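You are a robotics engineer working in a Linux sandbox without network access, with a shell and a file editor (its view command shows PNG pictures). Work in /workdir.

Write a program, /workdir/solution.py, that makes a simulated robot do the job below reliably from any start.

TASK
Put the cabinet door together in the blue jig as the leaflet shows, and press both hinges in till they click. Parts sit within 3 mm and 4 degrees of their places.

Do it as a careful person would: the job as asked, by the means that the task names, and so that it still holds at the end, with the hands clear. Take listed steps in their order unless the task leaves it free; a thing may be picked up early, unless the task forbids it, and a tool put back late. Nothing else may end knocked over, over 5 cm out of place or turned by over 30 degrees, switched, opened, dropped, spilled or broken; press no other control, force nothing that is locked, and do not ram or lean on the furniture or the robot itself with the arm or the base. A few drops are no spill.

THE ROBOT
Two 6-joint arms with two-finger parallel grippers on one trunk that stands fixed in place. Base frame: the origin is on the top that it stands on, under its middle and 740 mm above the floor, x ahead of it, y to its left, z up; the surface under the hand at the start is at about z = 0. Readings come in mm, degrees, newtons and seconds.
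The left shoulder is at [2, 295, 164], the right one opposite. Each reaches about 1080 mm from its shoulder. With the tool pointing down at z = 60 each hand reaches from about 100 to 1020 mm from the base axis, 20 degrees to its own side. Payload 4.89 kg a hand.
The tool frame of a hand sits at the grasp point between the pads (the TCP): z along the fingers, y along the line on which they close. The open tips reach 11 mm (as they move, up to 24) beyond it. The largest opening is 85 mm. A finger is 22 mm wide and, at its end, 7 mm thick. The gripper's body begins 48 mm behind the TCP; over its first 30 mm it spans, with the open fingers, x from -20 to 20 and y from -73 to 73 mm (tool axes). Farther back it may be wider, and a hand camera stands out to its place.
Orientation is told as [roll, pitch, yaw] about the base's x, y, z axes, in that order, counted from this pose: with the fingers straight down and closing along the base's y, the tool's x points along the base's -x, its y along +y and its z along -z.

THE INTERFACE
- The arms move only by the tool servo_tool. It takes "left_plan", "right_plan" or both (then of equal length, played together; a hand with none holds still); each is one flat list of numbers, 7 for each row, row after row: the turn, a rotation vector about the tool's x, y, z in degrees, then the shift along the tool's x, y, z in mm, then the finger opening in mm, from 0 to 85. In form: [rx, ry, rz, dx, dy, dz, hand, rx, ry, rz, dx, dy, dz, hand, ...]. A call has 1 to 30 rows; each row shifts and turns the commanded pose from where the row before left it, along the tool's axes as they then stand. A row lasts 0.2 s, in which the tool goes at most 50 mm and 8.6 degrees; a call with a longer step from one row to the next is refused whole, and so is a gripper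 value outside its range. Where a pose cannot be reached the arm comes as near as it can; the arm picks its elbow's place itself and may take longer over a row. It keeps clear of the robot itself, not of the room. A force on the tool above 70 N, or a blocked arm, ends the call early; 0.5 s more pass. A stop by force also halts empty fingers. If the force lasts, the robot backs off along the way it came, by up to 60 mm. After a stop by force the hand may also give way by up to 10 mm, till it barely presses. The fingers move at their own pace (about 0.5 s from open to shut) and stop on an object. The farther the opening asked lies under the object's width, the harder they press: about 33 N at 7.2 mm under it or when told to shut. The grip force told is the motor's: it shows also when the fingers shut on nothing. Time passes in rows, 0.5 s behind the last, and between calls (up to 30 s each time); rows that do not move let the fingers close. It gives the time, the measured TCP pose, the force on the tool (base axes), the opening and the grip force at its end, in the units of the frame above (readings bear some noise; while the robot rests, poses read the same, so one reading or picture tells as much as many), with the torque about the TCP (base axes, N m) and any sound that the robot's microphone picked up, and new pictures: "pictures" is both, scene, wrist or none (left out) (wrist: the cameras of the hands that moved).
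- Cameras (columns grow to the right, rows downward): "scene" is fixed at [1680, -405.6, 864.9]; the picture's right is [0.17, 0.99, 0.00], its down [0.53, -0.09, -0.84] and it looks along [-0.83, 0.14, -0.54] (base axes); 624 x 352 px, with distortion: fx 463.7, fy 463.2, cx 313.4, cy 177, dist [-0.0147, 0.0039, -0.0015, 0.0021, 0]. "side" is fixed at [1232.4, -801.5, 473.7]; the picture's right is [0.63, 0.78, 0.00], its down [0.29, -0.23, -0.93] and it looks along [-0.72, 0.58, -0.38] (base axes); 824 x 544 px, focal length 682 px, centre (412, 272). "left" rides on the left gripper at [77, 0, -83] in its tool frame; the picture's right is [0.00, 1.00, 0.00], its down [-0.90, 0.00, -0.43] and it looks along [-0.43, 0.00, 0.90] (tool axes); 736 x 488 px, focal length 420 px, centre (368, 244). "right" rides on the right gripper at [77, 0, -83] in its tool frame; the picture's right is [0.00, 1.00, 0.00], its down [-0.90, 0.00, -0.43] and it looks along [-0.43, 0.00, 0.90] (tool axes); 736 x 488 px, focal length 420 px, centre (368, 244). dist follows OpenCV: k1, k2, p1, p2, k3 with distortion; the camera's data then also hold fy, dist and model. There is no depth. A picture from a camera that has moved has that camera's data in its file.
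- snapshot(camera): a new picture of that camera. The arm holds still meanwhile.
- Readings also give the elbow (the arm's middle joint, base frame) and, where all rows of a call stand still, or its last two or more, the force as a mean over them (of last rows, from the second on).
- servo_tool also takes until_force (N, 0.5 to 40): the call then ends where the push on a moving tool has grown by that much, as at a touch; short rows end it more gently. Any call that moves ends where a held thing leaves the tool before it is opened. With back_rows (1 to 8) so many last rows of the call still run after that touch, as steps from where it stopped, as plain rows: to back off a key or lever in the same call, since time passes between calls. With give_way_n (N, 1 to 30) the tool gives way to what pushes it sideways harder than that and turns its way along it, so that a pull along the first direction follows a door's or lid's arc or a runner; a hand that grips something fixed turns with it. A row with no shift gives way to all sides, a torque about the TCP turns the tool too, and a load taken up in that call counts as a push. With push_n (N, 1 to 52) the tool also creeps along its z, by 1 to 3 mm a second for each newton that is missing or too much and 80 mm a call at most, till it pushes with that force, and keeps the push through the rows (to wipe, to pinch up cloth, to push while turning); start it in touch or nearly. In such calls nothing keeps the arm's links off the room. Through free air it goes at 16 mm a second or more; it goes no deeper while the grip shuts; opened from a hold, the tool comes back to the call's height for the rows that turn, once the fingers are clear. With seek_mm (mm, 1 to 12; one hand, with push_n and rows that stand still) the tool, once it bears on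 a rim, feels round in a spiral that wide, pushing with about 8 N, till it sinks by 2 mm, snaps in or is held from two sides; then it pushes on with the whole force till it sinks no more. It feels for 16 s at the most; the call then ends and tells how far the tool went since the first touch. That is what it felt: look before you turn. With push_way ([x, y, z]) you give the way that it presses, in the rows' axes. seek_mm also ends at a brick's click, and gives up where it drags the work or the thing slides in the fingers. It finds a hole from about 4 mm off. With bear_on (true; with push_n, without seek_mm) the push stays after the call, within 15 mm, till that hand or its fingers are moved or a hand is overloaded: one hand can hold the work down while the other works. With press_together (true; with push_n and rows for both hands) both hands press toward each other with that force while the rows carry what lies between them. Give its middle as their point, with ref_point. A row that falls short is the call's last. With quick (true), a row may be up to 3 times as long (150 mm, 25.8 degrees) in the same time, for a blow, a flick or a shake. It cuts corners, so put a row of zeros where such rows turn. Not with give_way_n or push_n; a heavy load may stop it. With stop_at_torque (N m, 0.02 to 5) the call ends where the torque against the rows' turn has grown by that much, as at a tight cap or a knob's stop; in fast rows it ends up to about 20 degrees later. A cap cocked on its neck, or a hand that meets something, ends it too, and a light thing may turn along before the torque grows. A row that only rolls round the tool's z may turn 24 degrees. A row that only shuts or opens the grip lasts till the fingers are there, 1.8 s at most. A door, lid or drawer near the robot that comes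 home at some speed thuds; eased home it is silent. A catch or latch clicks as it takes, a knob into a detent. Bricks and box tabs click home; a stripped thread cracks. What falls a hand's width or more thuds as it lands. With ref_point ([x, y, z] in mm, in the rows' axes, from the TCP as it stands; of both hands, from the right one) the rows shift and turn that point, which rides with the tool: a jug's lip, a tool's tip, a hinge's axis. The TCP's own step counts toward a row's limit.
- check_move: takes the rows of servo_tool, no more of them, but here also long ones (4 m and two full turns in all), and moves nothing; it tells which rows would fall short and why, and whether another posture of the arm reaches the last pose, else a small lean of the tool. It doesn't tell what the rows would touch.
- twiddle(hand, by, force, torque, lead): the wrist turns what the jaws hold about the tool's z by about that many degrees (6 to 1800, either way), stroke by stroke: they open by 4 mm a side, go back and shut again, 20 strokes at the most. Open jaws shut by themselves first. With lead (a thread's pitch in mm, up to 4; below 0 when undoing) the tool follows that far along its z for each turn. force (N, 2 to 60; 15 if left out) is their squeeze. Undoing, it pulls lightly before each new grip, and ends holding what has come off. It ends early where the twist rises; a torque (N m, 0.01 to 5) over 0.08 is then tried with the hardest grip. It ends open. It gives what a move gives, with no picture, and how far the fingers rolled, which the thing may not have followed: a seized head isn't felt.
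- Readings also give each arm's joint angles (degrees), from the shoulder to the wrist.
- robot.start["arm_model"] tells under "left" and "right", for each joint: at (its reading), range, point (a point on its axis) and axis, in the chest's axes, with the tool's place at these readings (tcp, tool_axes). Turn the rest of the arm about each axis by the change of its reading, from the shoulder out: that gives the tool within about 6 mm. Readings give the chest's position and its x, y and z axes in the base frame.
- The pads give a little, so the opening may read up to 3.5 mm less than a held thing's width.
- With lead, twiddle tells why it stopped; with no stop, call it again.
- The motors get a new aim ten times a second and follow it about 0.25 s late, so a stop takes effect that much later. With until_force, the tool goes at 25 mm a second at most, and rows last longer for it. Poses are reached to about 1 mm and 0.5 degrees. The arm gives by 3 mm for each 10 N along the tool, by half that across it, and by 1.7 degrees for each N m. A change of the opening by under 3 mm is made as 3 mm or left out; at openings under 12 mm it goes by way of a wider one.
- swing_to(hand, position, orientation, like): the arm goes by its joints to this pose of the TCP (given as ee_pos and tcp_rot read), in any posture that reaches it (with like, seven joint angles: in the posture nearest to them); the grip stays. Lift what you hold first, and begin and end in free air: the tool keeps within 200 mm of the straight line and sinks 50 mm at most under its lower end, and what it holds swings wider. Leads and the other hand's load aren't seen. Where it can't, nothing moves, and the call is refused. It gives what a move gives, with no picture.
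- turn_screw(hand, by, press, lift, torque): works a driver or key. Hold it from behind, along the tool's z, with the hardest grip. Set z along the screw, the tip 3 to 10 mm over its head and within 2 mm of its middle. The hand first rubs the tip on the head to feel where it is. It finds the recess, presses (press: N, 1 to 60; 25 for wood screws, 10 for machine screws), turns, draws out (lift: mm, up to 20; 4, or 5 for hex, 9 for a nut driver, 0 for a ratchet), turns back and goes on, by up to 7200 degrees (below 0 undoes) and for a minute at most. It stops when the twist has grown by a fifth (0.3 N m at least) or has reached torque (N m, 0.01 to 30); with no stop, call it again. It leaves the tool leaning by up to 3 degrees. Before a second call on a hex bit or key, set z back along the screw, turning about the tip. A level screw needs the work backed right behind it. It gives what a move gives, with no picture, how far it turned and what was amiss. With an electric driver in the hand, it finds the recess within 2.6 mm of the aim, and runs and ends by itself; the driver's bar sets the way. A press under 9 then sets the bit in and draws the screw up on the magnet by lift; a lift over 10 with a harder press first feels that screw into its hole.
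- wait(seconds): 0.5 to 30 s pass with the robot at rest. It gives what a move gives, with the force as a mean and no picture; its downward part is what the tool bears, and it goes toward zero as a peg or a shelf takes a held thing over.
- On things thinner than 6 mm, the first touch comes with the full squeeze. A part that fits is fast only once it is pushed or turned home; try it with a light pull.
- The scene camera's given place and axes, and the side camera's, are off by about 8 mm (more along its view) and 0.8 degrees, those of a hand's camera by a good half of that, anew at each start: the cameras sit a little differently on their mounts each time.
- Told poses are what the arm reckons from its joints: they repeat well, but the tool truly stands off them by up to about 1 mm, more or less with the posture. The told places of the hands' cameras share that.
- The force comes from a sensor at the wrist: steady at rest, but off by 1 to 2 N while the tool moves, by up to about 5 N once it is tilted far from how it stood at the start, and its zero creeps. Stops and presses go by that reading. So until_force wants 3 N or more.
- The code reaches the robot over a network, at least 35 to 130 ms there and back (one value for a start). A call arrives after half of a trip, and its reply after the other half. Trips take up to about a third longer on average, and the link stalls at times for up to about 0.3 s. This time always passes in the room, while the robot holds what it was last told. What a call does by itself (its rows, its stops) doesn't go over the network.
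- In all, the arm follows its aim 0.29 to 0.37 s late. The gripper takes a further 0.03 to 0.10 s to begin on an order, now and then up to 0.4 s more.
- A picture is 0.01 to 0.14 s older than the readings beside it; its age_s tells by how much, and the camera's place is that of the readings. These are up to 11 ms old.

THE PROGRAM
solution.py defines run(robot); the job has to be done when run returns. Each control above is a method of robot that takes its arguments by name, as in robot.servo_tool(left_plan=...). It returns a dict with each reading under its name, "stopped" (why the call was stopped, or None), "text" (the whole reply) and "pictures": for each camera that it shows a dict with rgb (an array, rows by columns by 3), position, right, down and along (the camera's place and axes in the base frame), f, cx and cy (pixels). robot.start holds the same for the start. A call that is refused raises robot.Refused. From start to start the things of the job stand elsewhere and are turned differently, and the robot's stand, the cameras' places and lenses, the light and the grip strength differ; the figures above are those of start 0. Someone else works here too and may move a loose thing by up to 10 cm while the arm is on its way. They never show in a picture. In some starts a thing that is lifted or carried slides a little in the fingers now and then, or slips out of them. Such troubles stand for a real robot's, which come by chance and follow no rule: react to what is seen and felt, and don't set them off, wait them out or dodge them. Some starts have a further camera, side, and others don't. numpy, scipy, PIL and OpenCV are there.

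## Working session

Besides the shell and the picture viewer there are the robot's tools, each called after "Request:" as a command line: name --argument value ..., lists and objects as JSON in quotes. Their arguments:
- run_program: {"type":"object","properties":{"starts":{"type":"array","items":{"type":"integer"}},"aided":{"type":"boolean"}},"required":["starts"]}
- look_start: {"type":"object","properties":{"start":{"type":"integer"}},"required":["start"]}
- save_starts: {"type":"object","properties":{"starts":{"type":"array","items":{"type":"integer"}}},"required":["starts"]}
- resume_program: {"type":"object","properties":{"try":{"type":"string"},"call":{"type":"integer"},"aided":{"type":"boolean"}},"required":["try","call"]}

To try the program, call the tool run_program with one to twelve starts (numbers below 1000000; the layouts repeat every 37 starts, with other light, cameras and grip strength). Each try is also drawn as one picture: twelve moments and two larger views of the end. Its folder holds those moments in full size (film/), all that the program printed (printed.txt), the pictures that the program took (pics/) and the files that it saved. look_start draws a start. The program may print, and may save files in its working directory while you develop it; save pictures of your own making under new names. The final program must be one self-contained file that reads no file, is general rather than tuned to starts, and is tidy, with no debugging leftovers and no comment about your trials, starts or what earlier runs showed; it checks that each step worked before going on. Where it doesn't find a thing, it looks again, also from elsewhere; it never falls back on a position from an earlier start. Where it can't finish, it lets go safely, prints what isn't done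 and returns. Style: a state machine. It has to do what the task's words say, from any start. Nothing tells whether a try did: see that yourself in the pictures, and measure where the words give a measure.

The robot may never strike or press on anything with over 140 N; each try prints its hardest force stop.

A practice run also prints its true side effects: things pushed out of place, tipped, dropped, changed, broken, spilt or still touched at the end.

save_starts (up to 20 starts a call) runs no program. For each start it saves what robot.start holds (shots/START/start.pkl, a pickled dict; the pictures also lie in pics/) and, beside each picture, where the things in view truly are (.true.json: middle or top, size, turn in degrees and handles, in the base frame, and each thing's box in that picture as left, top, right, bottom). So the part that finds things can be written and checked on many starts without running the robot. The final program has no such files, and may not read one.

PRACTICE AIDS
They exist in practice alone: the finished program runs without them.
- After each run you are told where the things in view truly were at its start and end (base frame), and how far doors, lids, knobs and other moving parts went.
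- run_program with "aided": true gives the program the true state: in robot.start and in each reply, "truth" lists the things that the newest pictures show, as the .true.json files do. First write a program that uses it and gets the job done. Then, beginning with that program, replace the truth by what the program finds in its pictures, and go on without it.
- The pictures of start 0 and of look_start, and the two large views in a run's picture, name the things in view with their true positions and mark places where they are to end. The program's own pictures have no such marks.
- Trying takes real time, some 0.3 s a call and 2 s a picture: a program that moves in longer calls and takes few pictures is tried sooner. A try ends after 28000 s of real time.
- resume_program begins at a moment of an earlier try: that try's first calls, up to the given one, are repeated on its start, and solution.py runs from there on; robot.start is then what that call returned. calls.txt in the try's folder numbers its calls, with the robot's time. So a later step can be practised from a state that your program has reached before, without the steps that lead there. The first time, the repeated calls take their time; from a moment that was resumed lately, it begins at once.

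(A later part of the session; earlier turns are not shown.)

```bash
cd /workdir/runs; for s in 0 1 2 3 4 5; do echo "=== $s"; grep -v hardest 029_start$s/log.txt | awk '/^DROP/{f=1} f' | grep "^DROP\|^   panel\|^plan\|^scoop\|^gripped\|PRINT\|^measured\|^drag\|^again\|^released\|missing\|^weak\|^not arr\|   #" | cut -c1-190; done
```

```text
=== 0
DROP [296.74  40.93 149.68   0.53  -2.57 179.01]
   # 38 [] {'truth': [{'name': 'plain stile', 'centre': [540.0, -182.0, 41.0], 'size': [300.0, 19.0, 57.0], 'yaw': 135.0, 'tilt': 0, 'foot_top_z': [12.0, 69.0]}, {'name': 'tenoned rail', 'ce
PRINT carry: dropped on purpose
   # 39 [] {'truth': [{'name': 'plain stile', 'centre': [540.0, -182.0, 41.0], 'size': [300.0, 19.0, 57.0], 'yaw': 135.0, 'tilt': 0, 'foot_top_z': [12.0, 69.0]}, {'name': 'tenoned rail', 'ce
   # 40 [] {'truth': [{'name': 'plain stile', 'centre': [540.0, -182.0, 41.0], 'size': [300.0, 19.0, 57.0], 'yaw': 135.0, 'tilt': 0, 'foot_top_z': [12.0, 69.0]}, {'name': 'tenoned rail', 'ce
   # 41 [] {'truth': [{'name': 'plain stile', 'centre': [540.0, -182.0, 41.0], 'size': [300.0, 19.0, 57.0], 'yaw': 135.0, 'tilt': 0, 'foot_top_z': [12.0, 69.0]}, {'name': 'tenoned rail', 'ce
   # 43 [] {'truth': [{'name': 'plain stile', 'centre': [540.0, -182.0, 41.0], 'size': [300.0, 19.0, 57.0], 'yaw': 135.0, 'tilt': 0, 'foot_top_z': [12.0, 69.0]}, {'name': 'tenoned rail', 'ce
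   # 45 [] {'truth': [{'name': 'plain stile', 'centre': [540.0, -182.0, 41.0], 'size': [300.0, 19.0, 57.0], 'yaw': 135.0, 'tilt': 0, 'foot_top_z': [12.0, 69.0]}, {'name': 'tenoned rail', 'ce
   # 47 [] {'truth': [{'name': 'plain stile', 'centre': [540.0, -182.0, 41.0], 'size': [300.0, 19.0, 57.0], 'yaw': 135.0, 'tilt': 0, 'foot_top_z': [12.0, 69.0]}, {'name': 'tenoned rail', 'ce
   # 49 [] {'truth': [{'name': 'plain stile', 'centre': [540.0, -182.0, 41.0], 'size': [300.0, 19.0, 57.0], 'yaw': 135.0, 'tilt': 0, 'foot_top_z': [12.0, 69.0]}, {'name': 'tenoned rail', 'ce
   # 51 [] {'truth': [{'name': 'plain stile', 'centre': [540.0, -182.0, 41.0], 'size': [300.0, 19.0, 57.0], 'yaw': 135.0, 'tilt': 0, 'foot_top_z': [12.0, 69.0]}, {'name': 'tenoned rail', 'ce
   # 52 [] {'truth': [{'name': 'plain stile', 'centre': [540.0, -182.0, 41.0], 'size': [300.0, 19.0, 57.0], 'yaw': 135.0, 'tilt': 0, 'foot_top_z': [12.0, 69.0]}, {'name': 'tenoned rail', 'ce
   # 53 [] {'truth': [{'name': 'plain stile', 'centre': [540.0, -182.0, 41.0], 'size': [300.0, 19.0, 57.0], 'yaw': 135.0, 'tilt': 0, 'foot_top_z': [12.0, 69.0]}, {'name': 'tenoned rail', 'ce
   # 54 [] {'truth': [{'name': 'plain stile', 'centre': [540.0, -182.0, 41.0], 'size': [300.0, 19.0, 57.0], 'yaw': 135.0, 'tilt': 0, 'foot_top_z': [12.0, 69.0]}, {'name': 'tenoned rail', 'ce
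   # 56 [] {'truth': [{'name': 'plain stile', 'centre': [540.0, -182.0, 41.0], 'size': [300.0, 19.0, 57.0], 'yaw': 135.0, 'tilt': 0, 'foot_top_z': [12.0, 69.0]}, {'name': 'tenoned rail', 'ce
   # 57 [] {'truth': [{'name': 'plain stile', 'centre': [540.0, -182.0, 41.0], 'size': [300.0, 19.0, 57.0], 'yaw': 135.0, 'tilt': 0, 'foot_top_z': [12.0, 69.0]}, {'name': 'tenoned rail', 'ce
   # 59 [] {'truth': [{'name': 'plain stile', 'centre': [540.0, -182.0, 41.0], 'size': [300.0, 19.0, 57.0], 'yaw': 135.0, 'tilt': 0, 'foot_top_z': [12.0, 69.0]}, {'name': 'tenoned rail', 'ce
   # 60 [] {'truth': [{'name': 'plain stile', 'centre': [540.0, -182.0, 41.0], 'size': [300.0, 19.0, 57.0], 'yaw': 135.0, 'tilt': 0, 'foot_top_z': [12.0, 69.0]}, {'name': 'tenoned rail', 'ce
   # 61 [] {'truth': [{'name': 'plain stile', 'centre': [540.0, -182.0, 41.0], 'size': [300.0, 19.0, 57.0], 'yaw': 135.0, 'tilt': 0, 'foot_top_z': [12.0, 69.0]}, {'name': 'tenoned rail', 'ce
   # 63 [] {'truth': [{'name': 'plain stile', 'centre': [540.0, -182.0, 41.0], 'size': [300.0, 19.0, 57.0], 'yaw': 135.0, 'tilt': 0, 'foot_top_z': [12.0, 69.0]}, {'name': 'tenoned rail', 'ce
   panel [284.1   4.3  36.8] x [ 0.92 -0.39 -0.02] up [-0.02  1.   -0.05] sup 0.95 813 cover 0
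   # 65 [] {'truth': [{'name': 'plain stile', 'centre': [540.0, -182.0, 41.0], 'size': [300.0, 19.0, 57.0], 'yaw': 135.0, 'tilt': 0, 'foot_top_z': [12.0, 69.0]}, {'name': 'tenoned rail', 'ce
   # 67 [] {'truth': [{'name': 'plain stile', 'centre': [540.0, -182.0, 41.0], 'size': [300.0, 19.0, 57.0], 'yaw': 135.0, 'tilt': 0, 'foot_top_z': [12.0, 69.0]}, {'name': 'tenoned rail', 'ce
   # 68 [] {'truth': [{'name': 'plain stile', 'centre': [540.0, -182.0, 41.0], 'size': [300.0, 19.0, 57.0], 'yaw': 135.0, 'tilt': 0, 'foot_top_z': [12.0, 69.0]}, {'name': 'tenoned rail', 'ce
   panel [283.3   3.5  36.3] x [ 0.92 -0.39 -0.02] up [-0.02  1.   -0.05] sup 0.88 376 cover 0.99
   # 70 [] {'truth': [{'name': 'plain stile', 'centre': [540.0, -182.0, 41.0], 'size': [300.0, 19.0, 57.0], 'yaw': 135.0, 'tilt': 0, 'foot_top_z': [12.0, 69.0]}, {'name': 'tenoned rail', 'ce
   # 72 [] {'truth': [{'name': 'plain stile', 'centre': [540.0, -182.0, 41.0], 'size': [300.0, 19.0, 57.0], 'yaw': 135.0, 'tilt': 0, 'foot_top_z': [12.0, 69.0]}, {'name': 'tenoned rail', 'ce
plan right line_up 4.72 43.00 [-0.    0.   18.79] [ 0.  0. -1.] [-1.  0. -0.] [295.   40.   73.5   0.   -0.   -0. ] [0. 0. 0.]
   # 74 [] {'truth': [{'name': 'plain stile', 'centre': [540.0, -182.0, 41.0], 'size': [300.0, 19.0, 57.0], 'yaw': 135.0, 'tilt': 0, 'foot_top_z': [12.0, 69.0]}, {'name': 'tenoned rail', 'ce
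   # 75 [] {'truth': [{'name': 'plain stile', 'centre': [540.0, -182.0, 41.0], 'size': [300.0, 19.0, 57.0], 'yaw': 135.0, 'tilt': 0, 'foot_top_z': [12.0, 69.0]}, {'name': 'tenoned rail', 'ce
   # 76 [] {'truth': [{'name': 'plain stile', 'centre': [540.0, -182.0, 41.0], 'size': [300.0, 19.0, 57.0], 'yaw': 135.0, 'tilt': 0, 'foot_top_z': [12.0, 69.0]}, {'name': 'tenoned rail', 'ce
   # 77 [] {'truth': [{'name': 'plain stile', 'centre': [540.0, -182.0, 41.0], 'size': [300.0, 19.0, 57.0], 'yaw': 135.0, 'tilt': 0, 'foot_top_z': [12.0, 69.0]}, {'name': 'tenoned rail', 'ce
   # 79 [] {'truth': [{'name': 'plain stile', 'centre': [540.0, -182.0, 41.0], 'size': [300.0, 19.0, 57.0], 'yaw': 135.0, 'tilt': 0, 'foot_top_z': [12.0, 69.0]}, {'name': 'tenoned rail', 'ce
   # 81 [] {'truth': [{'name': 'plain stile', 'centre': [540.0, -182.0, 41.0], 'size': [300.0, 19.0, 57.0], 'yaw': 135.0, 'tilt': 0, 'foot_top_z': [12.0, 69.0]}, {'name': 'tenoned rail', 'ce
   # 82 [] {'truth': [{'name': 'plain stile', 'centre': [540.0, -182.0, 41.0], 'size': [300.0, 19.0, 57.0], 'yaw': 135.0, 'tilt': 0, 'foot_top_z': [12.0, 69.0]}, {'name': 'tenoned rail', 'ce
   # 83 [] {'truth': [{'name': 'plain stile', 'centre': [539.0, -182.0, 41.0], 'size': [300.0, 19.0, 57.0], 'yaw': 135.0, 'tilt': 1, 'foot_top_z': [12.0, 69.0]}, {'name': 'tenoned rail', 'ce
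gripped 18.80 [-1.5 -1.2  0.9] [ 0.4   0.77 -1.52 -0.14  0.26 -0.14]
   # 84 [] {'truth': [{'name': 'plain stile', 'centre': [539.0, -182.0, 75.0], 'size': [300.0, 19.0, 57.0], 'yaw': 135.0, 'tilt': 1, 'foot_top_z': [47.0, 104.0]}, {'name': 'tenoned rail', 'c
   # 85 [] {'truth': [{'name': 'plain stile', 'centre': [540.0, -182.0, 291.0], 'size': [300.0, 19.0, 57.0], 'yaw': 135.0, 'tilt': 1, 'foot_top_z': [262.0, 320.0]}, {'name': 'tenoned rail', 
   # 86 [] {'truth': [{'name': 'plain stile', 'centre': [261.0, -43.0, 291.0], 'size': [300.0, 19.0, 57.0], 'yaw': 135.0, 'tilt': 1, 'foot_top_z': [262.0, 320.0]}, {'name': 'tenoned rail', '
   # 87 [] {'truth': [{'name': 'plain stile', 'centre': [260.0, -43.0, 126.0], 'size': [300.0, 19.0, 57.0], 'yaw': 136.0, 'tilt': 12, 'foot_top_z': [66.0, 185.0]}, {'name': 'tenoned rail', '
   # 88 [] {'truth': [{'name': 'plain stile', 'centre': [259.0, -43.0, 123.0], 'size': [300.0, 19.0, 57.0], 'yaw': 136.0, 'tilt': 13, 'foot_top_z': [60.0, 185.0]}, {'name': 'tenoned rail', '
   # 90 [] {'truth': [{'name': 'plain stile', 'centre': [259.0, -43.0, 123.0], 'size': [300.0, 19.0, 57.0], 'yaw': 136.0, 'tilt': 13, 'foot_top_z': [60.0, 185.0]}, {'name': 'tenoned rail', '
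   # 91 [] {'truth': [{'name': 'plain stile', 'centre': [259.0, -43.0, 123.0], 'size': [300.0, 19.0, 57.0], 'yaw': 136.0, 'tilt': 13, 'foot_top_z': [60.0, 185.0]}, {'name': 'tenoned rail', '
weak
measured [ 0.63  1.81  0.69  0.4  13.21  0.38] sup 0.97 534 kit 0.79 [] []
PRINT line_up: the plain stile has slid too far in the fingers
   # 93 [] {'truth': [{'name': 'plain stile', 'centre': [259.0, -43.0, 123.0], 'size': [300.0, 19.0, 57.0], 'yaw': 136.0, 'tilt': 14, 'foot_top_z': [60.0, 185.0]}, {'name': 'tenoned rail', '
   # 94 [] {'truth': [{'name': 'plain stile', 'centre': [259.0, -43.0, 123.0], 'size': [300.0, 19.0, 57.0], 'yaw': 136.0, 'tilt': 14, 'foot_top_z': [60.0, 185.0]}, {'name': 'tenoned rail', '
   # 95 [] {'truth': [{'name': 'plain stile', 'centre': [260.0, -43.0, 262.0], 'size': [300.0, 19.0, 57.0], 'yaw': 135.0, 'tilt': 13, 'foot_top_z': [200.0, 324.0]}, {'name': 'tenoned rail', 
   # 96 [] {'truth': [{'name': 'plain stile', 'centre': [522.0, -208.0, 260.0], 'size': [300.0, 19.0, 57.0], 'yaw': 131.0, 'tilt': 0, 'foot_top_z': [232.0, 289.0]}, {'name': 'tenoned rail', 
   # 97 ['heard: thud', 'stopped in row 7 (right hand): the held thing left the tool; the commanded pose is now the measured one'] {'heard': 'thud', 'truth': [{'name': 'plain stile', 'centre
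PRINT carry: the plain stile slipped in the right hand
=== 1
DROP [ 294.51   34.83  174.1     4.88   -6.88 -179.55]
   # 42 [] {'truth': [{'name': 'plain stile', 'centre': [575.0, -146.0, 41.0], 'size': [300.0, 19.0, 57.0], 'yaw': 135.0, 'tilt': 0, 'foot_top_z': [12.0, 69.0]}, {'name': 'tenoned rail', 'ce
PRINT carry: dropped on purpose
   # 43 [] {'truth': [{'name': 'plain stile', 'centre': [575.0, -146.0, 41.0], 'size': [300.0, 19.0, 57.0], 'yaw': 135.0, 'tilt': 0, 'foot_top_z': [12.0, 69.0]}, {'name': 'tenoned rail', 'ce
   # 44 [] {'truth': [{'name': 'plain stile', 'centre': [575.0, -146.0, 41.0], 'size': [300.0, 19.0, 57.0], 'yaw': 135.0, 'tilt': 0, 'foot_top_z': [12.0, 69.0]}, {'name': 'tenoned rail', 'ce
   # 45 [] {'truth': [{'name': 'plain stile', 'centre': [575.0, -146.0, 41.0], 'size': [300.0, 19.0, 57.0], 'yaw': 135.0, 'tilt': 0, 'foot_top_z': [12.0, 69.0]}, {'name': 'tenoned rail', 'ce
   # 46 [] {'truth': [{'name': 'plain stile', 'centre': [575.0, -146.0, 41.0], 'size': [300.0, 19.0, 57.0], 'yaw': 135.0, 'tilt': 0, 'foot_top_z': [12.0, 69.0]}, {'name': 'tenoned rail', 'ce
   # 48 [] {'truth': [{'name': 'plain stile', 'centre': [575.0, -146.0, 41.0], 'size': [300.0, 19.0, 57.0], 'yaw': 135.0, 'tilt': 0, 'foot_top_z': [12.0, 69.0]}, {'name': 'tenoned rail', 'ce
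   # 50 [] {'truth': [{'name': 'plain stile', 'centre': [575.0, -146.0, 41.0], 'size': [300.0, 19.0, 57.0], 'yaw': 135.0, 'tilt': 0, 'foot_top_z': [12.0, 69.0]}, {'name': 'tenoned rail', 'ce
   # 51 [] {'truth': [{'name': 'plain stile', 'centre': [575.0, -146.0, 41.0], 'size': [300.0, 19.0, 57.0], 'yaw': 135.0, 'tilt': 0, 'foot_top_z': [12.0, 69.0]}, {'name': 'tenoned rail', 'ce
   # 53 [] {'truth': [{'name': 'plain stile', 'centre': [575.0, -146.0, 41.0], 'size': [300.0, 19.0, 57.0], 'yaw': 135.0, 'tilt': 0, 'foot_top_z': [12.0, 69.0]}, {'name': 'tenoned rail', 'ce
   # 55 [] {'truth': [{'name': 'plain stile', 'centre': [575.0, -146.0, 41.0], 'size': [300.0, 19.0, 57.0], 'yaw': 135.0, 'tilt': 0, 'foot_top_z': [12.0, 69.0]}, {'name': 'tenoned rail', 'ce
   # 57 [] {'truth': [{'name': 'plain stile', 'centre': [575.0, -146.0, 41.0], 'size': [300.0, 19.0, 57.0], 'yaw': 135.0, 'tilt': 0, 'foot_top_z': [12.0, 69.0]}, {'name': 'tenoned rail', 'ce
   # 58 [] {'truth': [{'name': 'plain stile', 'centre': [575.0, -146.0, 41.0], 'size': [300.0, 19.0, 57.0], 'yaw': 135.0, 'tilt': 0, 'foot_top_z': [12.0, 69.0]}, {'name': 'tenoned rail', 'ce
   # 59 [] {'truth': [{'name': 'plain stile', 'centre': [575.0, -146.0, 41.0], 'size': [300.0, 19.0, 57.0], 'yaw': 135.0, 'tilt': 0, 'foot_top_z': [12.0, 69.0]}, {'name': 'tenoned rail', 'ce
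   # 61 [] {'truth': [{'name': 'plain stile', 'centre': [575.0, -146.0, 41.0], 'size': [300.0, 19.0, 57.0], 'yaw': 135.0, 'tilt': 0, 'foot_top_z': [12.0, 69.0]}, {'name': 'tenoned rail', 'ce
   # 63 [] {'truth': [{'name': 'plain stile', 'centre': [575.0, -146.0, 41.0], 'size': [300.0, 19.0, 57.0], 'yaw': 135.0, 'tilt': 0, 'foot_top_z': [12.0, 69.0]}, {'name': 'tenoned rail', 'ce
   # 65 [] {'truth': [{'name': 'plain stile', 'centre': [575.0, -146.0, 41.0], 'size': [300.0, 19.0, 57.0], 'yaw': 135.0, 'tilt': 0, 'foot_top_z': [12.0, 69.0]}, {'name': 'tenoned rail', 'ce
   panel [299.9 106.3  27.3] x [ 1.    0.02 -0.  ] up [-0.    0.98  0.21] sup 0.94 1055 cover 0
   # 67 [] {'truth': [{'name': 'plain stile', 'centre': [575.0, -146.0, 41.0], 'size': [300.0, 19.0, 57.0], 'yaw': 135.0, 'tilt': 0, 'foot_top_z': [12.0, 69.0]}, {'name': 'tenoned rail', 'ce
   # 69 [] {'truth': [{'name': 'plain stile', 'centre': [575.0, -146.0, 41.0], 'size': [300.0, 19.0, 57.0], 'yaw': 135.0, 'tilt': 0, 'foot_top_z': [12.0, 69.0]}, {'name': 'tenoned rail', 'ce
   panel [299.4 105.8  26.3] x [1.   0.02 0.  ] up [0.   0.98 0.22] sup 0.76 444 cover 1.00
plan right line_up 1.83 29.60 [-0.   0.  66.4] [ 0.  0. -1.] [-1.  0. -0.] [295.   40.   73.5   0.   -0.   -0. ] [-26.   0.   0.]
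   # 71 [] {'truth': [{'name': 'plain stile', 'centre': [575.0, -146.0, 41.0], 'size': [300.0, 19.0, 57.0], 'yaw': 135.0, 'tilt': 0, 'foot_top_z': [12.0, 69.0]}, {'name': 'tenoned rail', 'ce
   # 72 [] {'truth': [{'name': 'plain stile', 'centre': [575.0, -146.0, 41.0], 'size': [300.0, 19.0, 57.0], 'yaw': 135.0, 'tilt': 0, 'foot_top_z': [12.0, 69.0]}, {'name': 'tenoned rail', 'ce
   # 73 [] {'truth': [{'name': 'plain stile', 'centre': [575.0, -146.0, 41.0], 'size': [300.0, 19.0, 57.0], 'yaw': 135.0, 'tilt': 0, 'foot_top_z': [12.0, 69.0]}, {'name': 'tenoned rail', 'ce
again the panel has moved
   # 75 [] {'truth': [{'name': 'plain stile', 'centre': [575.0, -146.0, 41.0], 'size': [300.0, 19.0, 57.0], 'yaw': 135.0, 'tilt': 0, 'foot_top_z': [12.0, 69.0]}, {'name': 'tenoned rail', 'ce
   # 77 [] {'truth': [{'name': 'plain stile', 'centre': [575.0, -146.0, 41.0], 'size': [300.0, 19.0, 57.0], 'yaw': 135.0, 'tilt': 0, 'foot_top_z': [12.0, 69.0]}, {'name': 'tenoned rail', 'ce
   # 78 [] {'truth': [{'name': 'plain stile', 'centre': [575.0, -146.0, 41.0], 'size': [300.0, 19.0, 57.0], 'yaw': 135.0, 'tilt': 0, 'foot_top_z': [12.0, 69.0]}, {'name': 'tenoned rail', 'ce
   # 79 [] {'truth': [{'name': 'plain stile', 'centre': [575.0, -146.0, 41.0], 'size': [300.0, 19.0, 57.0], 'yaw': 135.0, 'tilt': 0, 'foot_top_z': [12.0, 69.0]}, {'name': 'tenoned rail', 'ce
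   panel [300.  105.2  25.9] x [ 1.    0.02 -0.01] up [-0.01  0.98  0.21] sup 0.79 333 cover 0.99
plan right line_up 1.63 29.60 [-35.    0.   75.4] [ 0.  0. -1.] [1. 0. 0.] [295.   40.   73.5   0.   -0.   -0. ] [-26.   0.   0.]
   # 81 [] {'truth': [{'name': 'plain stile', 'centre': [575.0, -146.0, 41.0], 'size': [300.0, 19.0, 57.0], 'yaw': 135.0, 'tilt': 0, 'foot_top_z': [12.0, 69.0]}, {'name': 'tenoned rail', 'ce
   # 82 [] {'truth': [{'name': 'plain stile', 'centre': [575.0, -146.0, 41.0], 'size': [300.0, 19.0, 57.0], 'yaw': 135.0, 'tilt': 0, 'foot_top_z': [12.0, 69.0]}, {'name': 'tenoned rail', 'ce
   # 83 [] {'truth': [{'name': 'plain stile', 'centre': [575.0, -146.0, 41.0], 'size': [300.0, 19.0, 57.0], 'yaw': 135.0, 'tilt': 0, 'foot_top_z': [12.0, 69.0]}, {'name': 'tenoned rail', 'ce
again the panel has moved
   # 85 [] {'truth': [{'name': 'plain stile', 'centre': [575.0, -146.0, 41.0], 'size': [300.0, 19.0, 57.0], 'yaw': 135.0, 'tilt': 0, 'foot_top_z': [12.0, 69.0]}, {'name': 'tenoned rail', 'ce
< truncated lines 95-626 >
...in stile', 'centre': [652.0, -235.0, 41.0], 'size': [300.0, 19.0, 57.0], 'yaw': 136.0, 'tilt': 0, 'foot_top_z': [12.0, 69.0]}, {'name': 'tenoned rail', 'c
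   # 209 [] {'truth': [{'name': 'plain stile', 'centre': [652.0, -235.0, 41.0], 'size': [300.0, 19.0, 57.0], 'yaw': 136.0, 'tilt': 0, 'foot_top_z': [12.0, 69.0]}, {'name': 'tenoned rail', 'c
   # 210 [] {'truth': [{'name': 'plain stile', 'centre': [652.0, -235.0, 41.0], 'size': [300.0, 19.0, 57.0], 'yaw': 136.0, 'tilt': 0, 'foot_top_z': [12.0, 69.0]}, {'name': 'tenoned rail', 'c
   # 211 [] {'truth': [{'name': 'plain stile', 'centre': [652.0, -235.0, 41.0], 'size': [300.0, 19.0, 57.0], 'yaw': 136.0, 'tilt': 0, 'foot_top_z': [12.0, 69.0]}, {'name': 'tenoned rail', 'c
   # 213 [] {'truth': [{'name': 'plain stile', 'centre': [652.0, -235.0, 41.0], 'size': [300.0, 19.0, 57.0], 'yaw': 136.0, 'tilt': 0, 'foot_top_z': [12.0, 69.0]}, {'name': 'tenoned rail', 'c
   panel [294.1  40.   74.8] x [ 1.    0.01 -0.  ] up [-0. -0.  1.] sup 0.71 395 cover 0.96
plan right line_up 4.57 29.60 [-0.   0.  24.4] [ 0.  0. -1.] [-1.  0. -0.] [  0.  40. 133.  -0.   0.   0.] [0. 0. 0.]
   # 215 [] {'truth': [{'name': 'plain stile', 'centre': [652.0, -235.0, 41.0], 'size': [300.0, 19.0, 57.0], 'yaw': 136.0, 'tilt': 0, 'foot_top_z': [12.0, 69.0]}, {'name': 'tenoned rail', 'c
   # 216 [] {'truth': [{'name': 'plain stile', 'centre': [652.0, -235.0, 41.0], 'size': [300.0, 19.0, 57.0], 'yaw': 136.0, 'tilt': 0, 'foot_top_z': [12.0, 69.0]}, {'name': 'tenoned rail', 'c
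   # 217 [] {'truth': [{'name': 'plain stile', 'centre': [652.0, -235.0, 41.0], 'size': [300.0, 19.0, 57.0], 'yaw': 136.0, 'tilt': 0, 'foot_top_z': [12.0, 69.0]}, {'name': 'tenoned rail', 'c
   # 219 [] {'truth': [{'name': 'plain stile', 'centre': [652.0, -235.0, 41.0], 'size': [300.0, 19.0, 57.0], 'yaw': 136.0, 'tilt': 0, 'foot_top_z': [12.0, 69.0]}, {'name': 'tenoned rail', 'c
   # 221 [] {'truth': [{'name': 'plain stile', 'centre': [652.0, -235.0, 41.0], 'size': [300.0, 19.0, 57.0], 'yaw': 136.0, 'tilt': 0, 'foot_top_z': [12.0, 69.0]}, {'name': 'tenoned rail', 'c
   # 222 [] {'truth': [{'name': 'plain stile', 'centre': [652.0, -235.0, 41.0], 'size': [300.0, 19.0, 57.0], 'yaw': 136.0, 'tilt': 0, 'foot_top_z': [12.0, 69.0]}, {'name': 'tenoned rail', 'c
gripped 5.90 [-0.5 -0.7  0.1] [-0.04  0.58  0.28 -0.04  0.25  0.19]
   # 223 [] {'truth': [{'name': 'plain stile', 'centre': [652.0, -235.0, 41.0], 'size': [300.0, 19.0, 57.0], 'yaw': 136.0, 'tilt': 0, 'foot_top_z': [12.0, 69.0]}, {'name': 'tenoned rail', 'c
   # 224 [] {'truth': [{'name': 'plain stile', 'centre': [652.0, -235.0, 41.0], 'size': [300.0, 19.0, 57.0], 'yaw': 136.0, 'tilt': 0, 'foot_top_z': [12.0, 69.0]}, {'name': 'tenoned rail', 'c
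DROP [213.34  12.   225.28  -1.67  -1.67   0.83]
   # 225 [] {'truth': [{'name': 'plain stile', 'centre': [652.0, -235.0, 41.0], 'size': [300.0, 19.0, 57.0], 'yaw': 136.0, 'tilt': 0, 'foot_top_z': [12.0, 69.0]}, {'name': 'tenoned rail', 'c
PRINT carry: dropped on purpose
   # 226 [] {'truth': [{'name': 'plain stile', 'centre': [652.0, -235.0, 41.0], 'size': [300.0, 19.0, 57.0], 'yaw': 136.0, 'tilt': 0, 'foot_top_z': [12.0, 69.0]}, {'name': 'tenoned rail', 'c
   # 227 [] {'truth': [{'name': 'plain stile', 'centre': [652.0, -235.0, 41.0], 'size': [300.0, 19.0, 57.0], 'yaw': 136.0, 'tilt': 0, 'foot_top_z': [12.0, 69.0]}, {'name': 'tenoned rail', 'c
   # 228 [] {'truth': [{'name': 'plain stile', 'centre': [652.0, -235.0, 41.0], 'size': [300.0, 19.0, 57.0], 'yaw': 136.0, 'tilt': 0, 'foot_top_z': [12.0, 69.0]}, {'name': 'tenoned rail', 'c
   # 229 [] {'truth': [{'name': 'plain stile', 'centre': [652.0, -235.0, 41.0], 'size': [300.0, 19.0, 57.0], 'yaw': 136.0, 'tilt': 0, 'foot_top_z': [12.0, 69.0]}, {'name': 'tenoned rail', 'c
   # 230 [] {'truth': [{'name': 'plain stile', 'centre': [652.0, -235.0, 41.0], 'size': [300.0, 19.0, 57.0], 'yaw': 136.0, 'tilt': 0, 'foot_top_z': [12.0, 69.0]}, {'name': 'tenoned rail', 'c
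   # 232 [] {'truth': [{'name': 'plain stile', 'centre': [652.0, -235.0, 41.0], 'size': [300.0, 19.0, 57.0], 'yaw': 136.0, 'tilt': 0, 'foot_top_z': [12.0, 69.0]}, {'name': 'tenoned rail', 'c
   # 234 [] {'truth': [{'name': 'plain stile', 'centre': [652.0, -235.0, 41.0], 'size': [300.0, 19.0, 57.0], 'yaw': 136.0, 'tilt': 0, 'foot_top_z': [12.0, 69.0]}, {'name': 'tenoned rail', 'c
   # 235 [] {'truth': [{'name': 'plain stile', 'centre': [652.0, -235.0, 41.0], 'size': [300.0, 19.0, 57.0], 'yaw': 136.0, 'tilt': 0, 'foot_top_z': [12.0, 69.0]}, {'name': 'tenoned rail', 'c
   # 237 [] {'truth': [{'name': 'plain stile', 'centre': [652.0, -235.0, 41.0], 'size': [300.0, 19.0, 57.0], 'yaw': 136.0, 'tilt': 0, 'foot_top_z': [12.0, 69.0]}, {'name': 'tenoned rail', 'c
   # 239 [] {'truth': [{'name': 'plain stile', 'centre': [652.0, -235.0, 41.0], 'size': [300.0, 19.0, 57.0], 'yaw': 136.0, 'tilt': 0, 'foot_top_z': [12.0, 69.0]}, {'name': 'tenoned rail', 'c
   # 241 [] {'truth': [{'name': 'plain stile', 'centre': [652.0, -235.0, 41.0], 'size': [300.0, 19.0, 57.0], 'yaw': 136.0, 'tilt': 0, 'foot_top_z': [12.0, 69.0]}, {'name': 'tenoned rail', 'c
   # 242 [] {'truth': [{'name': 'plain stile', 'centre': [652.0, -235.0, 41.0], 'size': [300.0, 19.0, 57.0], 'yaw': 136.0, 'tilt': 0, 'foot_top_z': [12.0, 69.0]}, {'name': 'tenoned rail', 'c
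   # 243 [] {'truth': [{'name': 'plain stile', 'centre': [652.0, -235.0, 41.0], 'size': [300.0, 19.0, 57.0], 'yaw': 136.0, 'tilt': 0, 'foot_top_z': [12.0, 69.0]}, {'name': 'tenoned rail', 'c
   # 245 [] {'truth': [{'name': 'plain stile', 'centre': [652.0, -235.0, 41.0], 'size': [300.0, 19.0, 57.0], 'yaw': 136.0, 'tilt': 0, 'foot_top_z': [12.0, 69.0]}, {'name': 'tenoned rail', 'c
   # 247 [] {'truth': [{'name': 'plain stile', 'centre': [652.0, -235.0, 41.0], 'size': [300.0, 19.0, 57.0], 'yaw': 136.0, 'tilt': 0, 'foot_top_z': [12.0, 69.0]}, {'name': 'tenoned rail', 'c
   # 249 [] {'truth': [{'name': 'plain stile', 'centre': [652.0, -235.0, 41.0], 'size': [300.0, 19.0, 57.0], 'yaw': 136.0, 'tilt': 0, 'foot_top_z': [12.0, 69.0]}, {'name': 'tenoned rail', 'c
   panel [231.5   9.7  81.4] x [-1.   -0.01  0.08] up [ 0.08 -0.    1.  ] sup 0.93 1066 cover 0
   # 251 [] {'truth': [{'name': 'plain stile', 'centre': [652.0, -235.0, 41.0], 'size': [300.0, 19.0, 57.0], 'yaw': 136.0, 'tilt': 0, 'foot_top_z': [12.0, 69.0]}, {'name': 'tenoned rail', 'c
   # 253 [] {'truth': [{'name': 'plain stile', 'centre': [652.0, -235.0, 41.0], 'size': [300.0, 19.0, 57.0], 'yaw': 136.0, 'tilt': 0, 'foot_top_z': [12.0, 69.0]}, {'name': 'tenoned rail', 'c
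   panel [231.9   9.8  81.6] x [-1.   -0.01  0.08] up [ 0.08 -0.    1.  ] sup 0.82 346 cover 0.95
plan right line_up 4.57 29.60 [-0.   0.  24.4] [ 0.  0. -1.] [-1.  0. -0.] [295.   40.   73.5  -0.   -0.    0. ] [0. 0. 0.]
   # 255 [] {'truth': [{'name': 'plain stile', 'centre': [652.0, -235.0, 41.0], 'size': [300.0, 19.0, 57.0], 'yaw': 136.0, 'tilt': 0, 'foot_top_z': [12.0, 69.0]}, {'name': 'tenoned rail', 'c
   # 256 [] {'truth': [{'name': 'plain stile', 'centre': [652.0, -235.0, 41.0], 'size': [300.0, 19.0, 57.0], 'yaw': 136.0, 'tilt': 0, 'foot_top_z': [12.0, 69.0]}, {'name': 'tenoned rail', 'c
   # 257 [] {'truth': [{'name': 'plain stile', 'centre': [652.0, -235.0, 41.0], 'size': [300.0, 19.0, 57.0], 'yaw': 136.0, 'tilt': 0, 'foot_top_z': [12.0, 69.0]}, {'name': 'tenoned rail', 'c
   # 258 [] {'truth': [{'name': 'plain stile', 'centre': [652.0, -235.0, 41.0], 'size': [300.0, 19.0, 57.0], 'yaw': 136.0, 'tilt': 0, 'foot_top_z': [12.0, 69.0]}, {'name': 'tenoned rail', 'c
   # 260 [] {'truth': [{'name': 'plain stile', 'centre': [652.0, -235.0, 41.0], 'size': [300.0, 19.0, 57.0], 'yaw': 136.0, 'tilt': 0, 'foot_top_z': [12.0, 69.0]}, {'name': 'tenoned rail', 'c
   # 262 [] {'truth': [{'name': 'plain stile', 'centre': [652.0, -235.0, 41.0], 'size': [300.0, 19.0, 57.0], 'yaw': 136.0, 'tilt': 0, 'foot_top_z': [12.0, 69.0]}, {'name': 'tenoned rail', 'c
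   # 263 [] {'truth': [{'name': 'plain stile', 'centre': [652.0, -235.0, 41.0], 'size': [300.0, 19.0, 57.0], 'yaw': 136.0, 'tilt': 0, 'foot_top_z': [12.0, 69.0]}, {'name': 'tenoned rail', 'c
gripped 5.90 [-0.1 -0.7  0. ] [-0.09 -0.58 -0.38 -0.21 -0.06 -0.01]
   # 264 [] {'truth': [{'name': 'plain stile', 'centre': [652.0, -235.0, 41.0], 'size': [300.0, 19.0, 57.0], 'yaw': 136.0, 'tilt': 0, 'foot_top_z': [12.0, 69.0]}, {'name': 'tenoned rail', 'c
   # 265 [] {'truth': [{'name': 'plain stile', 'centre': [652.0, -235.0, 41.0], 'size': [300.0, 19.0, 57.0], 'yaw': 136.0, 'tilt': 0, 'foot_top_z': [12.0, 69.0]}, {'name': 'tenoned rail', 'c
   # 266 [] {'truth': [{'name': 'plain stile', 'centre': [652.0, -235.0, 41.0], 'size': [300.0, 19.0, 57.0], 'yaw': 136.0, 'tilt': 0, 'foot_top_z': [12.0, 69.0]}, {'name': 'tenoned rail', 'c
   # 268 [] {'truth': [{'name': 'plain stile', 'centre': [652.0, -235.0, 41.0], 'size': [300.0, 19.0, 57.0], 'yaw': 136.0, 'tilt': 0, 'foot_top_z': [12.0, 69.0]}, {'name': 'tenoned rail', 'c
measured [ 0.53 -0.16 -0.26 -0.02  0.35  0.27] sup 0.89 113 kit 0.82 [] []
   # 270 [] {'truth': [{'name': 'plain stile', 'centre': [652.0, -235.0, 41.0], 'size': [300.0, 19.0, 57.0], 'yaw': 136.0, 'tilt': 0, 'foot_top_z': [12.0, 69.0]}, {'name': 'tenoned rail', 'c
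   # 271 [] {'truth': [{'name': 'plain stile', 'centre': [652.0, -235.0, 41.0], 'size': [300.0, 19.0, 57.0], 'yaw': 136.0, 'tilt': 0, 'foot_top_z': [12.0, 69.0]}, {'name': 'tenoned rail', 'c
   # 272 [] {'truth': [{'name': 'plain stile', 'centre': [652.0, -235.0, 41.0], 'size': [300.0, 19.0, 57.0], 'yaw': 136.0, 'tilt': 0, 'foot_top_z': [12.0, 69.0]}, {'name': 'tenoned rail', 'c
   # 275 [] {'truth': [{'name': 'plain stile', 'centre': [652.0, -235.0, 41.0], 'size': [300.0, 19.0, 57.0], 'yaw': 136.0, 'tilt': 0, 'foot_top_z': [12.0, 69.0]}, {'name': 'tenoned rail', 'c
   # 276 [] {'truth': [{'name': 'plain stile', 'centre': [652.0, -235.0, 41.0], 'size': [300.0, 19.0, 57.0], 'yaw': 136.0, 'tilt': 0, 'foot_top_z': [12.0, 69.0]}, {'name': 'tenoned rail', 'c
measured [ 1.1  -0.25  0.03 -0.23 -0.05  0.01] sup 0.84 264 kit 0.81 [] []
   # 278 [] {'truth': [{'name': 'plain stile', 'centre': [652.0, -235.0, 41.0], 'size': [300.0, 19.0, 57.0], 'yaw': 136.0, 'tilt': 0, 'foot_top_z': [12.0, 69.0]}, {'name': 'tenoned rail', 'c
   # 279 [] {'truth': [{'name': 'plain stile', 'centre': [652.0, -235.0, 41.0], 'size': [300.0, 19.0, 57.0], 'yaw': 136.0, 'tilt': 0, 'foot_top_z': [12.0, 69.0]}, {'name': 'tenoned rail', 'c
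   # 280 [] {'truth': [{'name': 'plain stile', 'centre': [652.0, -235.0, 41.0], 'size': [300.0, 19.0, 57.0], 'yaw': 136.0, 'tilt': 0, 'foot_top_z': [12.0, 69.0]}, {'name': 'tenoned rail', 'c
   # 281 [] {'truth': [{'name': 'plain stile', 'centre': [652.0, -235.0, 41.0], 'size': [300.0, 19.0, 57.0], 'yaw': 136.0, 'tilt': 0, 'foot_top_z': [12.0, 69.0]}, {'name': 'tenoned rail', 'c
   # 282 [] {'truth': [{'name': 'plain stile', 'centre': [652.0, -235.0, 41.0], 'size': [300.0, 19.0, 57.0], 'yaw': 136.0, 'tilt': 0, 'foot_top_z': [12.0, 69.0]}, {'name': 'tenoned rail', 'c
   # 283 [] {'truth': [{'name': 'plain stile', 'centre': [652.0, -235.0, 41.0], 'size': [300.0, 19.0, 57.0], 'yaw': 136.0, 'tilt': 0, 'foot_top_z': [12.0, 69.0]}, {'name': 'tenoned rail', 'c
   # 284 [] {'truth': [{'name': 'plain stile', 'centre': [652.0, -235.0, 41.0], 'size': [300.0, 19.0, 57.0], 'yaw': 136.0, 'tilt': 0, 'foot_top_z': [12.0, 69.0]}, {'name': 'tenoned rail', 'c
   # 285 [] {'truth': [{'name': 'plain stile', 'centre': [652.0, -235.0, 41.0], 'size': [300.0, 19.0, 57.0], 'yaw': 136.0, 'tilt': 0, 'foot_top_z': [12.0, 69.0]}, {'name': 'tenoned rail', 'c
   # 286 [] {'truth': [{'name': 'plain stile', 'centre': [652.0, -235.0, 41.0], 'size': [300.0, 19.0, 57.0], 'yaw': 136.0, 'tilt': 0, 'foot_top_z': [12.0, 69.0]}, {'name': 'tenoned rail', 'c
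   # 287 [] {'truth': [{'name': 'plain stile', 'centre': [652.0, -235.0, 41.0], 'size': [300.0, 19.0, 57.0], 'yaw': 136.0, 'tilt': 0, 'foot_top_z': [12.0, 69.0]}, {'name': 'tenoned rail', 'c
   # 288 [] {'truth': [{'name': 'plain stile', 'centre': [652.0, -235.0, 41.0], 'size': [300.0, 19.0, 57.0], 'yaw': 136.0, 'tilt': 0, 'foot_top_z': [12.0, 69.0]}, {'name': 'tenoned rail', 'c
   # 289 [] {'truth': [{'name': 'plain stile', 'centre': [652.0, -235.0, 41.0], 'size': [300.0, 19.0, 57.0], 'yaw': 136.0, 'tilt': 0, 'foot_top_z': [12.0, 69.0]}, {'name': 'tenoned rail', 'c
   # 290 [] {'truth': [{'name': 'plain stile', 'centre': [652.0, -235.0, 41.0], 'size': [300.0, 19.0, 57.0], 'yaw': 136.0, 'tilt': 0, 'foot_top_z': [12.0, 69.0]}, {'name': 'tenoned rail', 'c
   # 291 [] {'truth': [{'name': 'plain stile', 'centre': [652.0, -235.0, 41.0], 'size': [300.0, 19.0, 57.0], 'yaw': 136.0, 'tilt': 0, 'foot_top_z': [12.0, 69.0]}, {'name': 'tenoned rail', 'c
   # 292 [] {'truth': [{'name': 'plain stile', 'centre': [652.0, -235.0, 41.0], 'size': [300.0, 19.0, 57.0], 'yaw': 136.0, 'tilt': 0, 'foot_top_z': [12.0, 69.0]}, {'name': 'tenoned rail', 'c
   # 293 [] {'truth': [{'name': 'plain stile', 'centre': [652.0, -235.0, 41.0], 'size': [300.0, 19.0, 57.0], 'yaw': 136.0, 'tilt': 0, 'foot_top_z': [12.0, 69.0]}, {'name': 'tenoned rail', 'c
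   # 294 [] {'truth': [{'name': 'plain stile', 'centre': [652.0, -235.0, 41.0], 'size': [300.0, 19.0, 57.0], 'yaw': 136.0, 'tilt': 0, 'foot_top_z': [12.0, 69.0]}, {'name': 'tenoned rail', 'c
   # 295 [] {'truth': [{'name': 'plain stile', 'centre': [652.0, -235.0, 41.0], 'size': [300.0, 19.0, 57.0], 'yaw': 136.0, 'tilt': 0, 'foot_top_z': [12.0, 69.0]}, {'name': 'tenoned rail', 'c
   # 296 [] {'truth': [{'name': 'plain stile', 'centre': [652.0, -235.0, 41.0], 'size': [300.0, 19.0, 57.0], 'yaw': 136.0, 'tilt': 0, 'foot_top_z': [12.0, 69.0]}, {'name': 'tenoned rail', 'c
   # 297 [] {'truth': [{'name': 'plain stile', 'centre': [652.0, -235.0, 41.0], 'size': [300.0, 19.0, 57.0], 'yaw': 136.0, 'tilt': 0, 'foot_top_z': [12.0, 69.0]}, {'name': 'tenoned rail', 'c
   # 298 [] {'truth': [{'name': 'plain stile', 'centre': [652.0, -235.0, 41.0], 'size': [300.0, 19.0, 57.0], 'yaw': 136.0, 'tilt': 0, 'foot_top_z': [12.0, 69.0]}, {'name': 'tenoned rail', 'c
   # 299 [] {'truth': [{'name': 'plain stile', 'centre': [652.0, -235.0, 41.0], 'size': [300.0, 19.0, 57.0], 'yaw': 136.0, 'tilt': 0, 'foot_top_z': [12.0, 69.0]}, {'name': 'tenoned rail', 'c
   # 300 [] {'truth': [{'name': 'plain stile', 'centre': [652.0, -235.0, 41.0], 'size': [300.0, 19.0, 57.0], 'yaw': 136.0, 'tilt': 0, 'foot_top_z': [12.0, 69.0]}, {'name': 'tenoned rail', 'c
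released [-0.35  0.02  0.82 -0.2   0.1   0.22] 0.89
   # 303 [] {'truth': [{'name': 'plain stile', 'centre': [652.0, -235.0, 41.0], 'size': [300.0, 19.0, 57.0], 'yaw': 136.0, 'tilt': 0, 'foot_top_z': [12.0, 69.0]}, {'name': 'tenoned rail', 'c
   # 304 [] {'truth': [{'name': 'plain stile', 'centre': [652.0, -235.0, 41.0], 'size': [300.0, 19.0, 57.0], 'yaw': 136.0, 'tilt': 0, 'foot_top_z': [12.0, 69.0]}, {'name': 'tenoned rail', 'c
```

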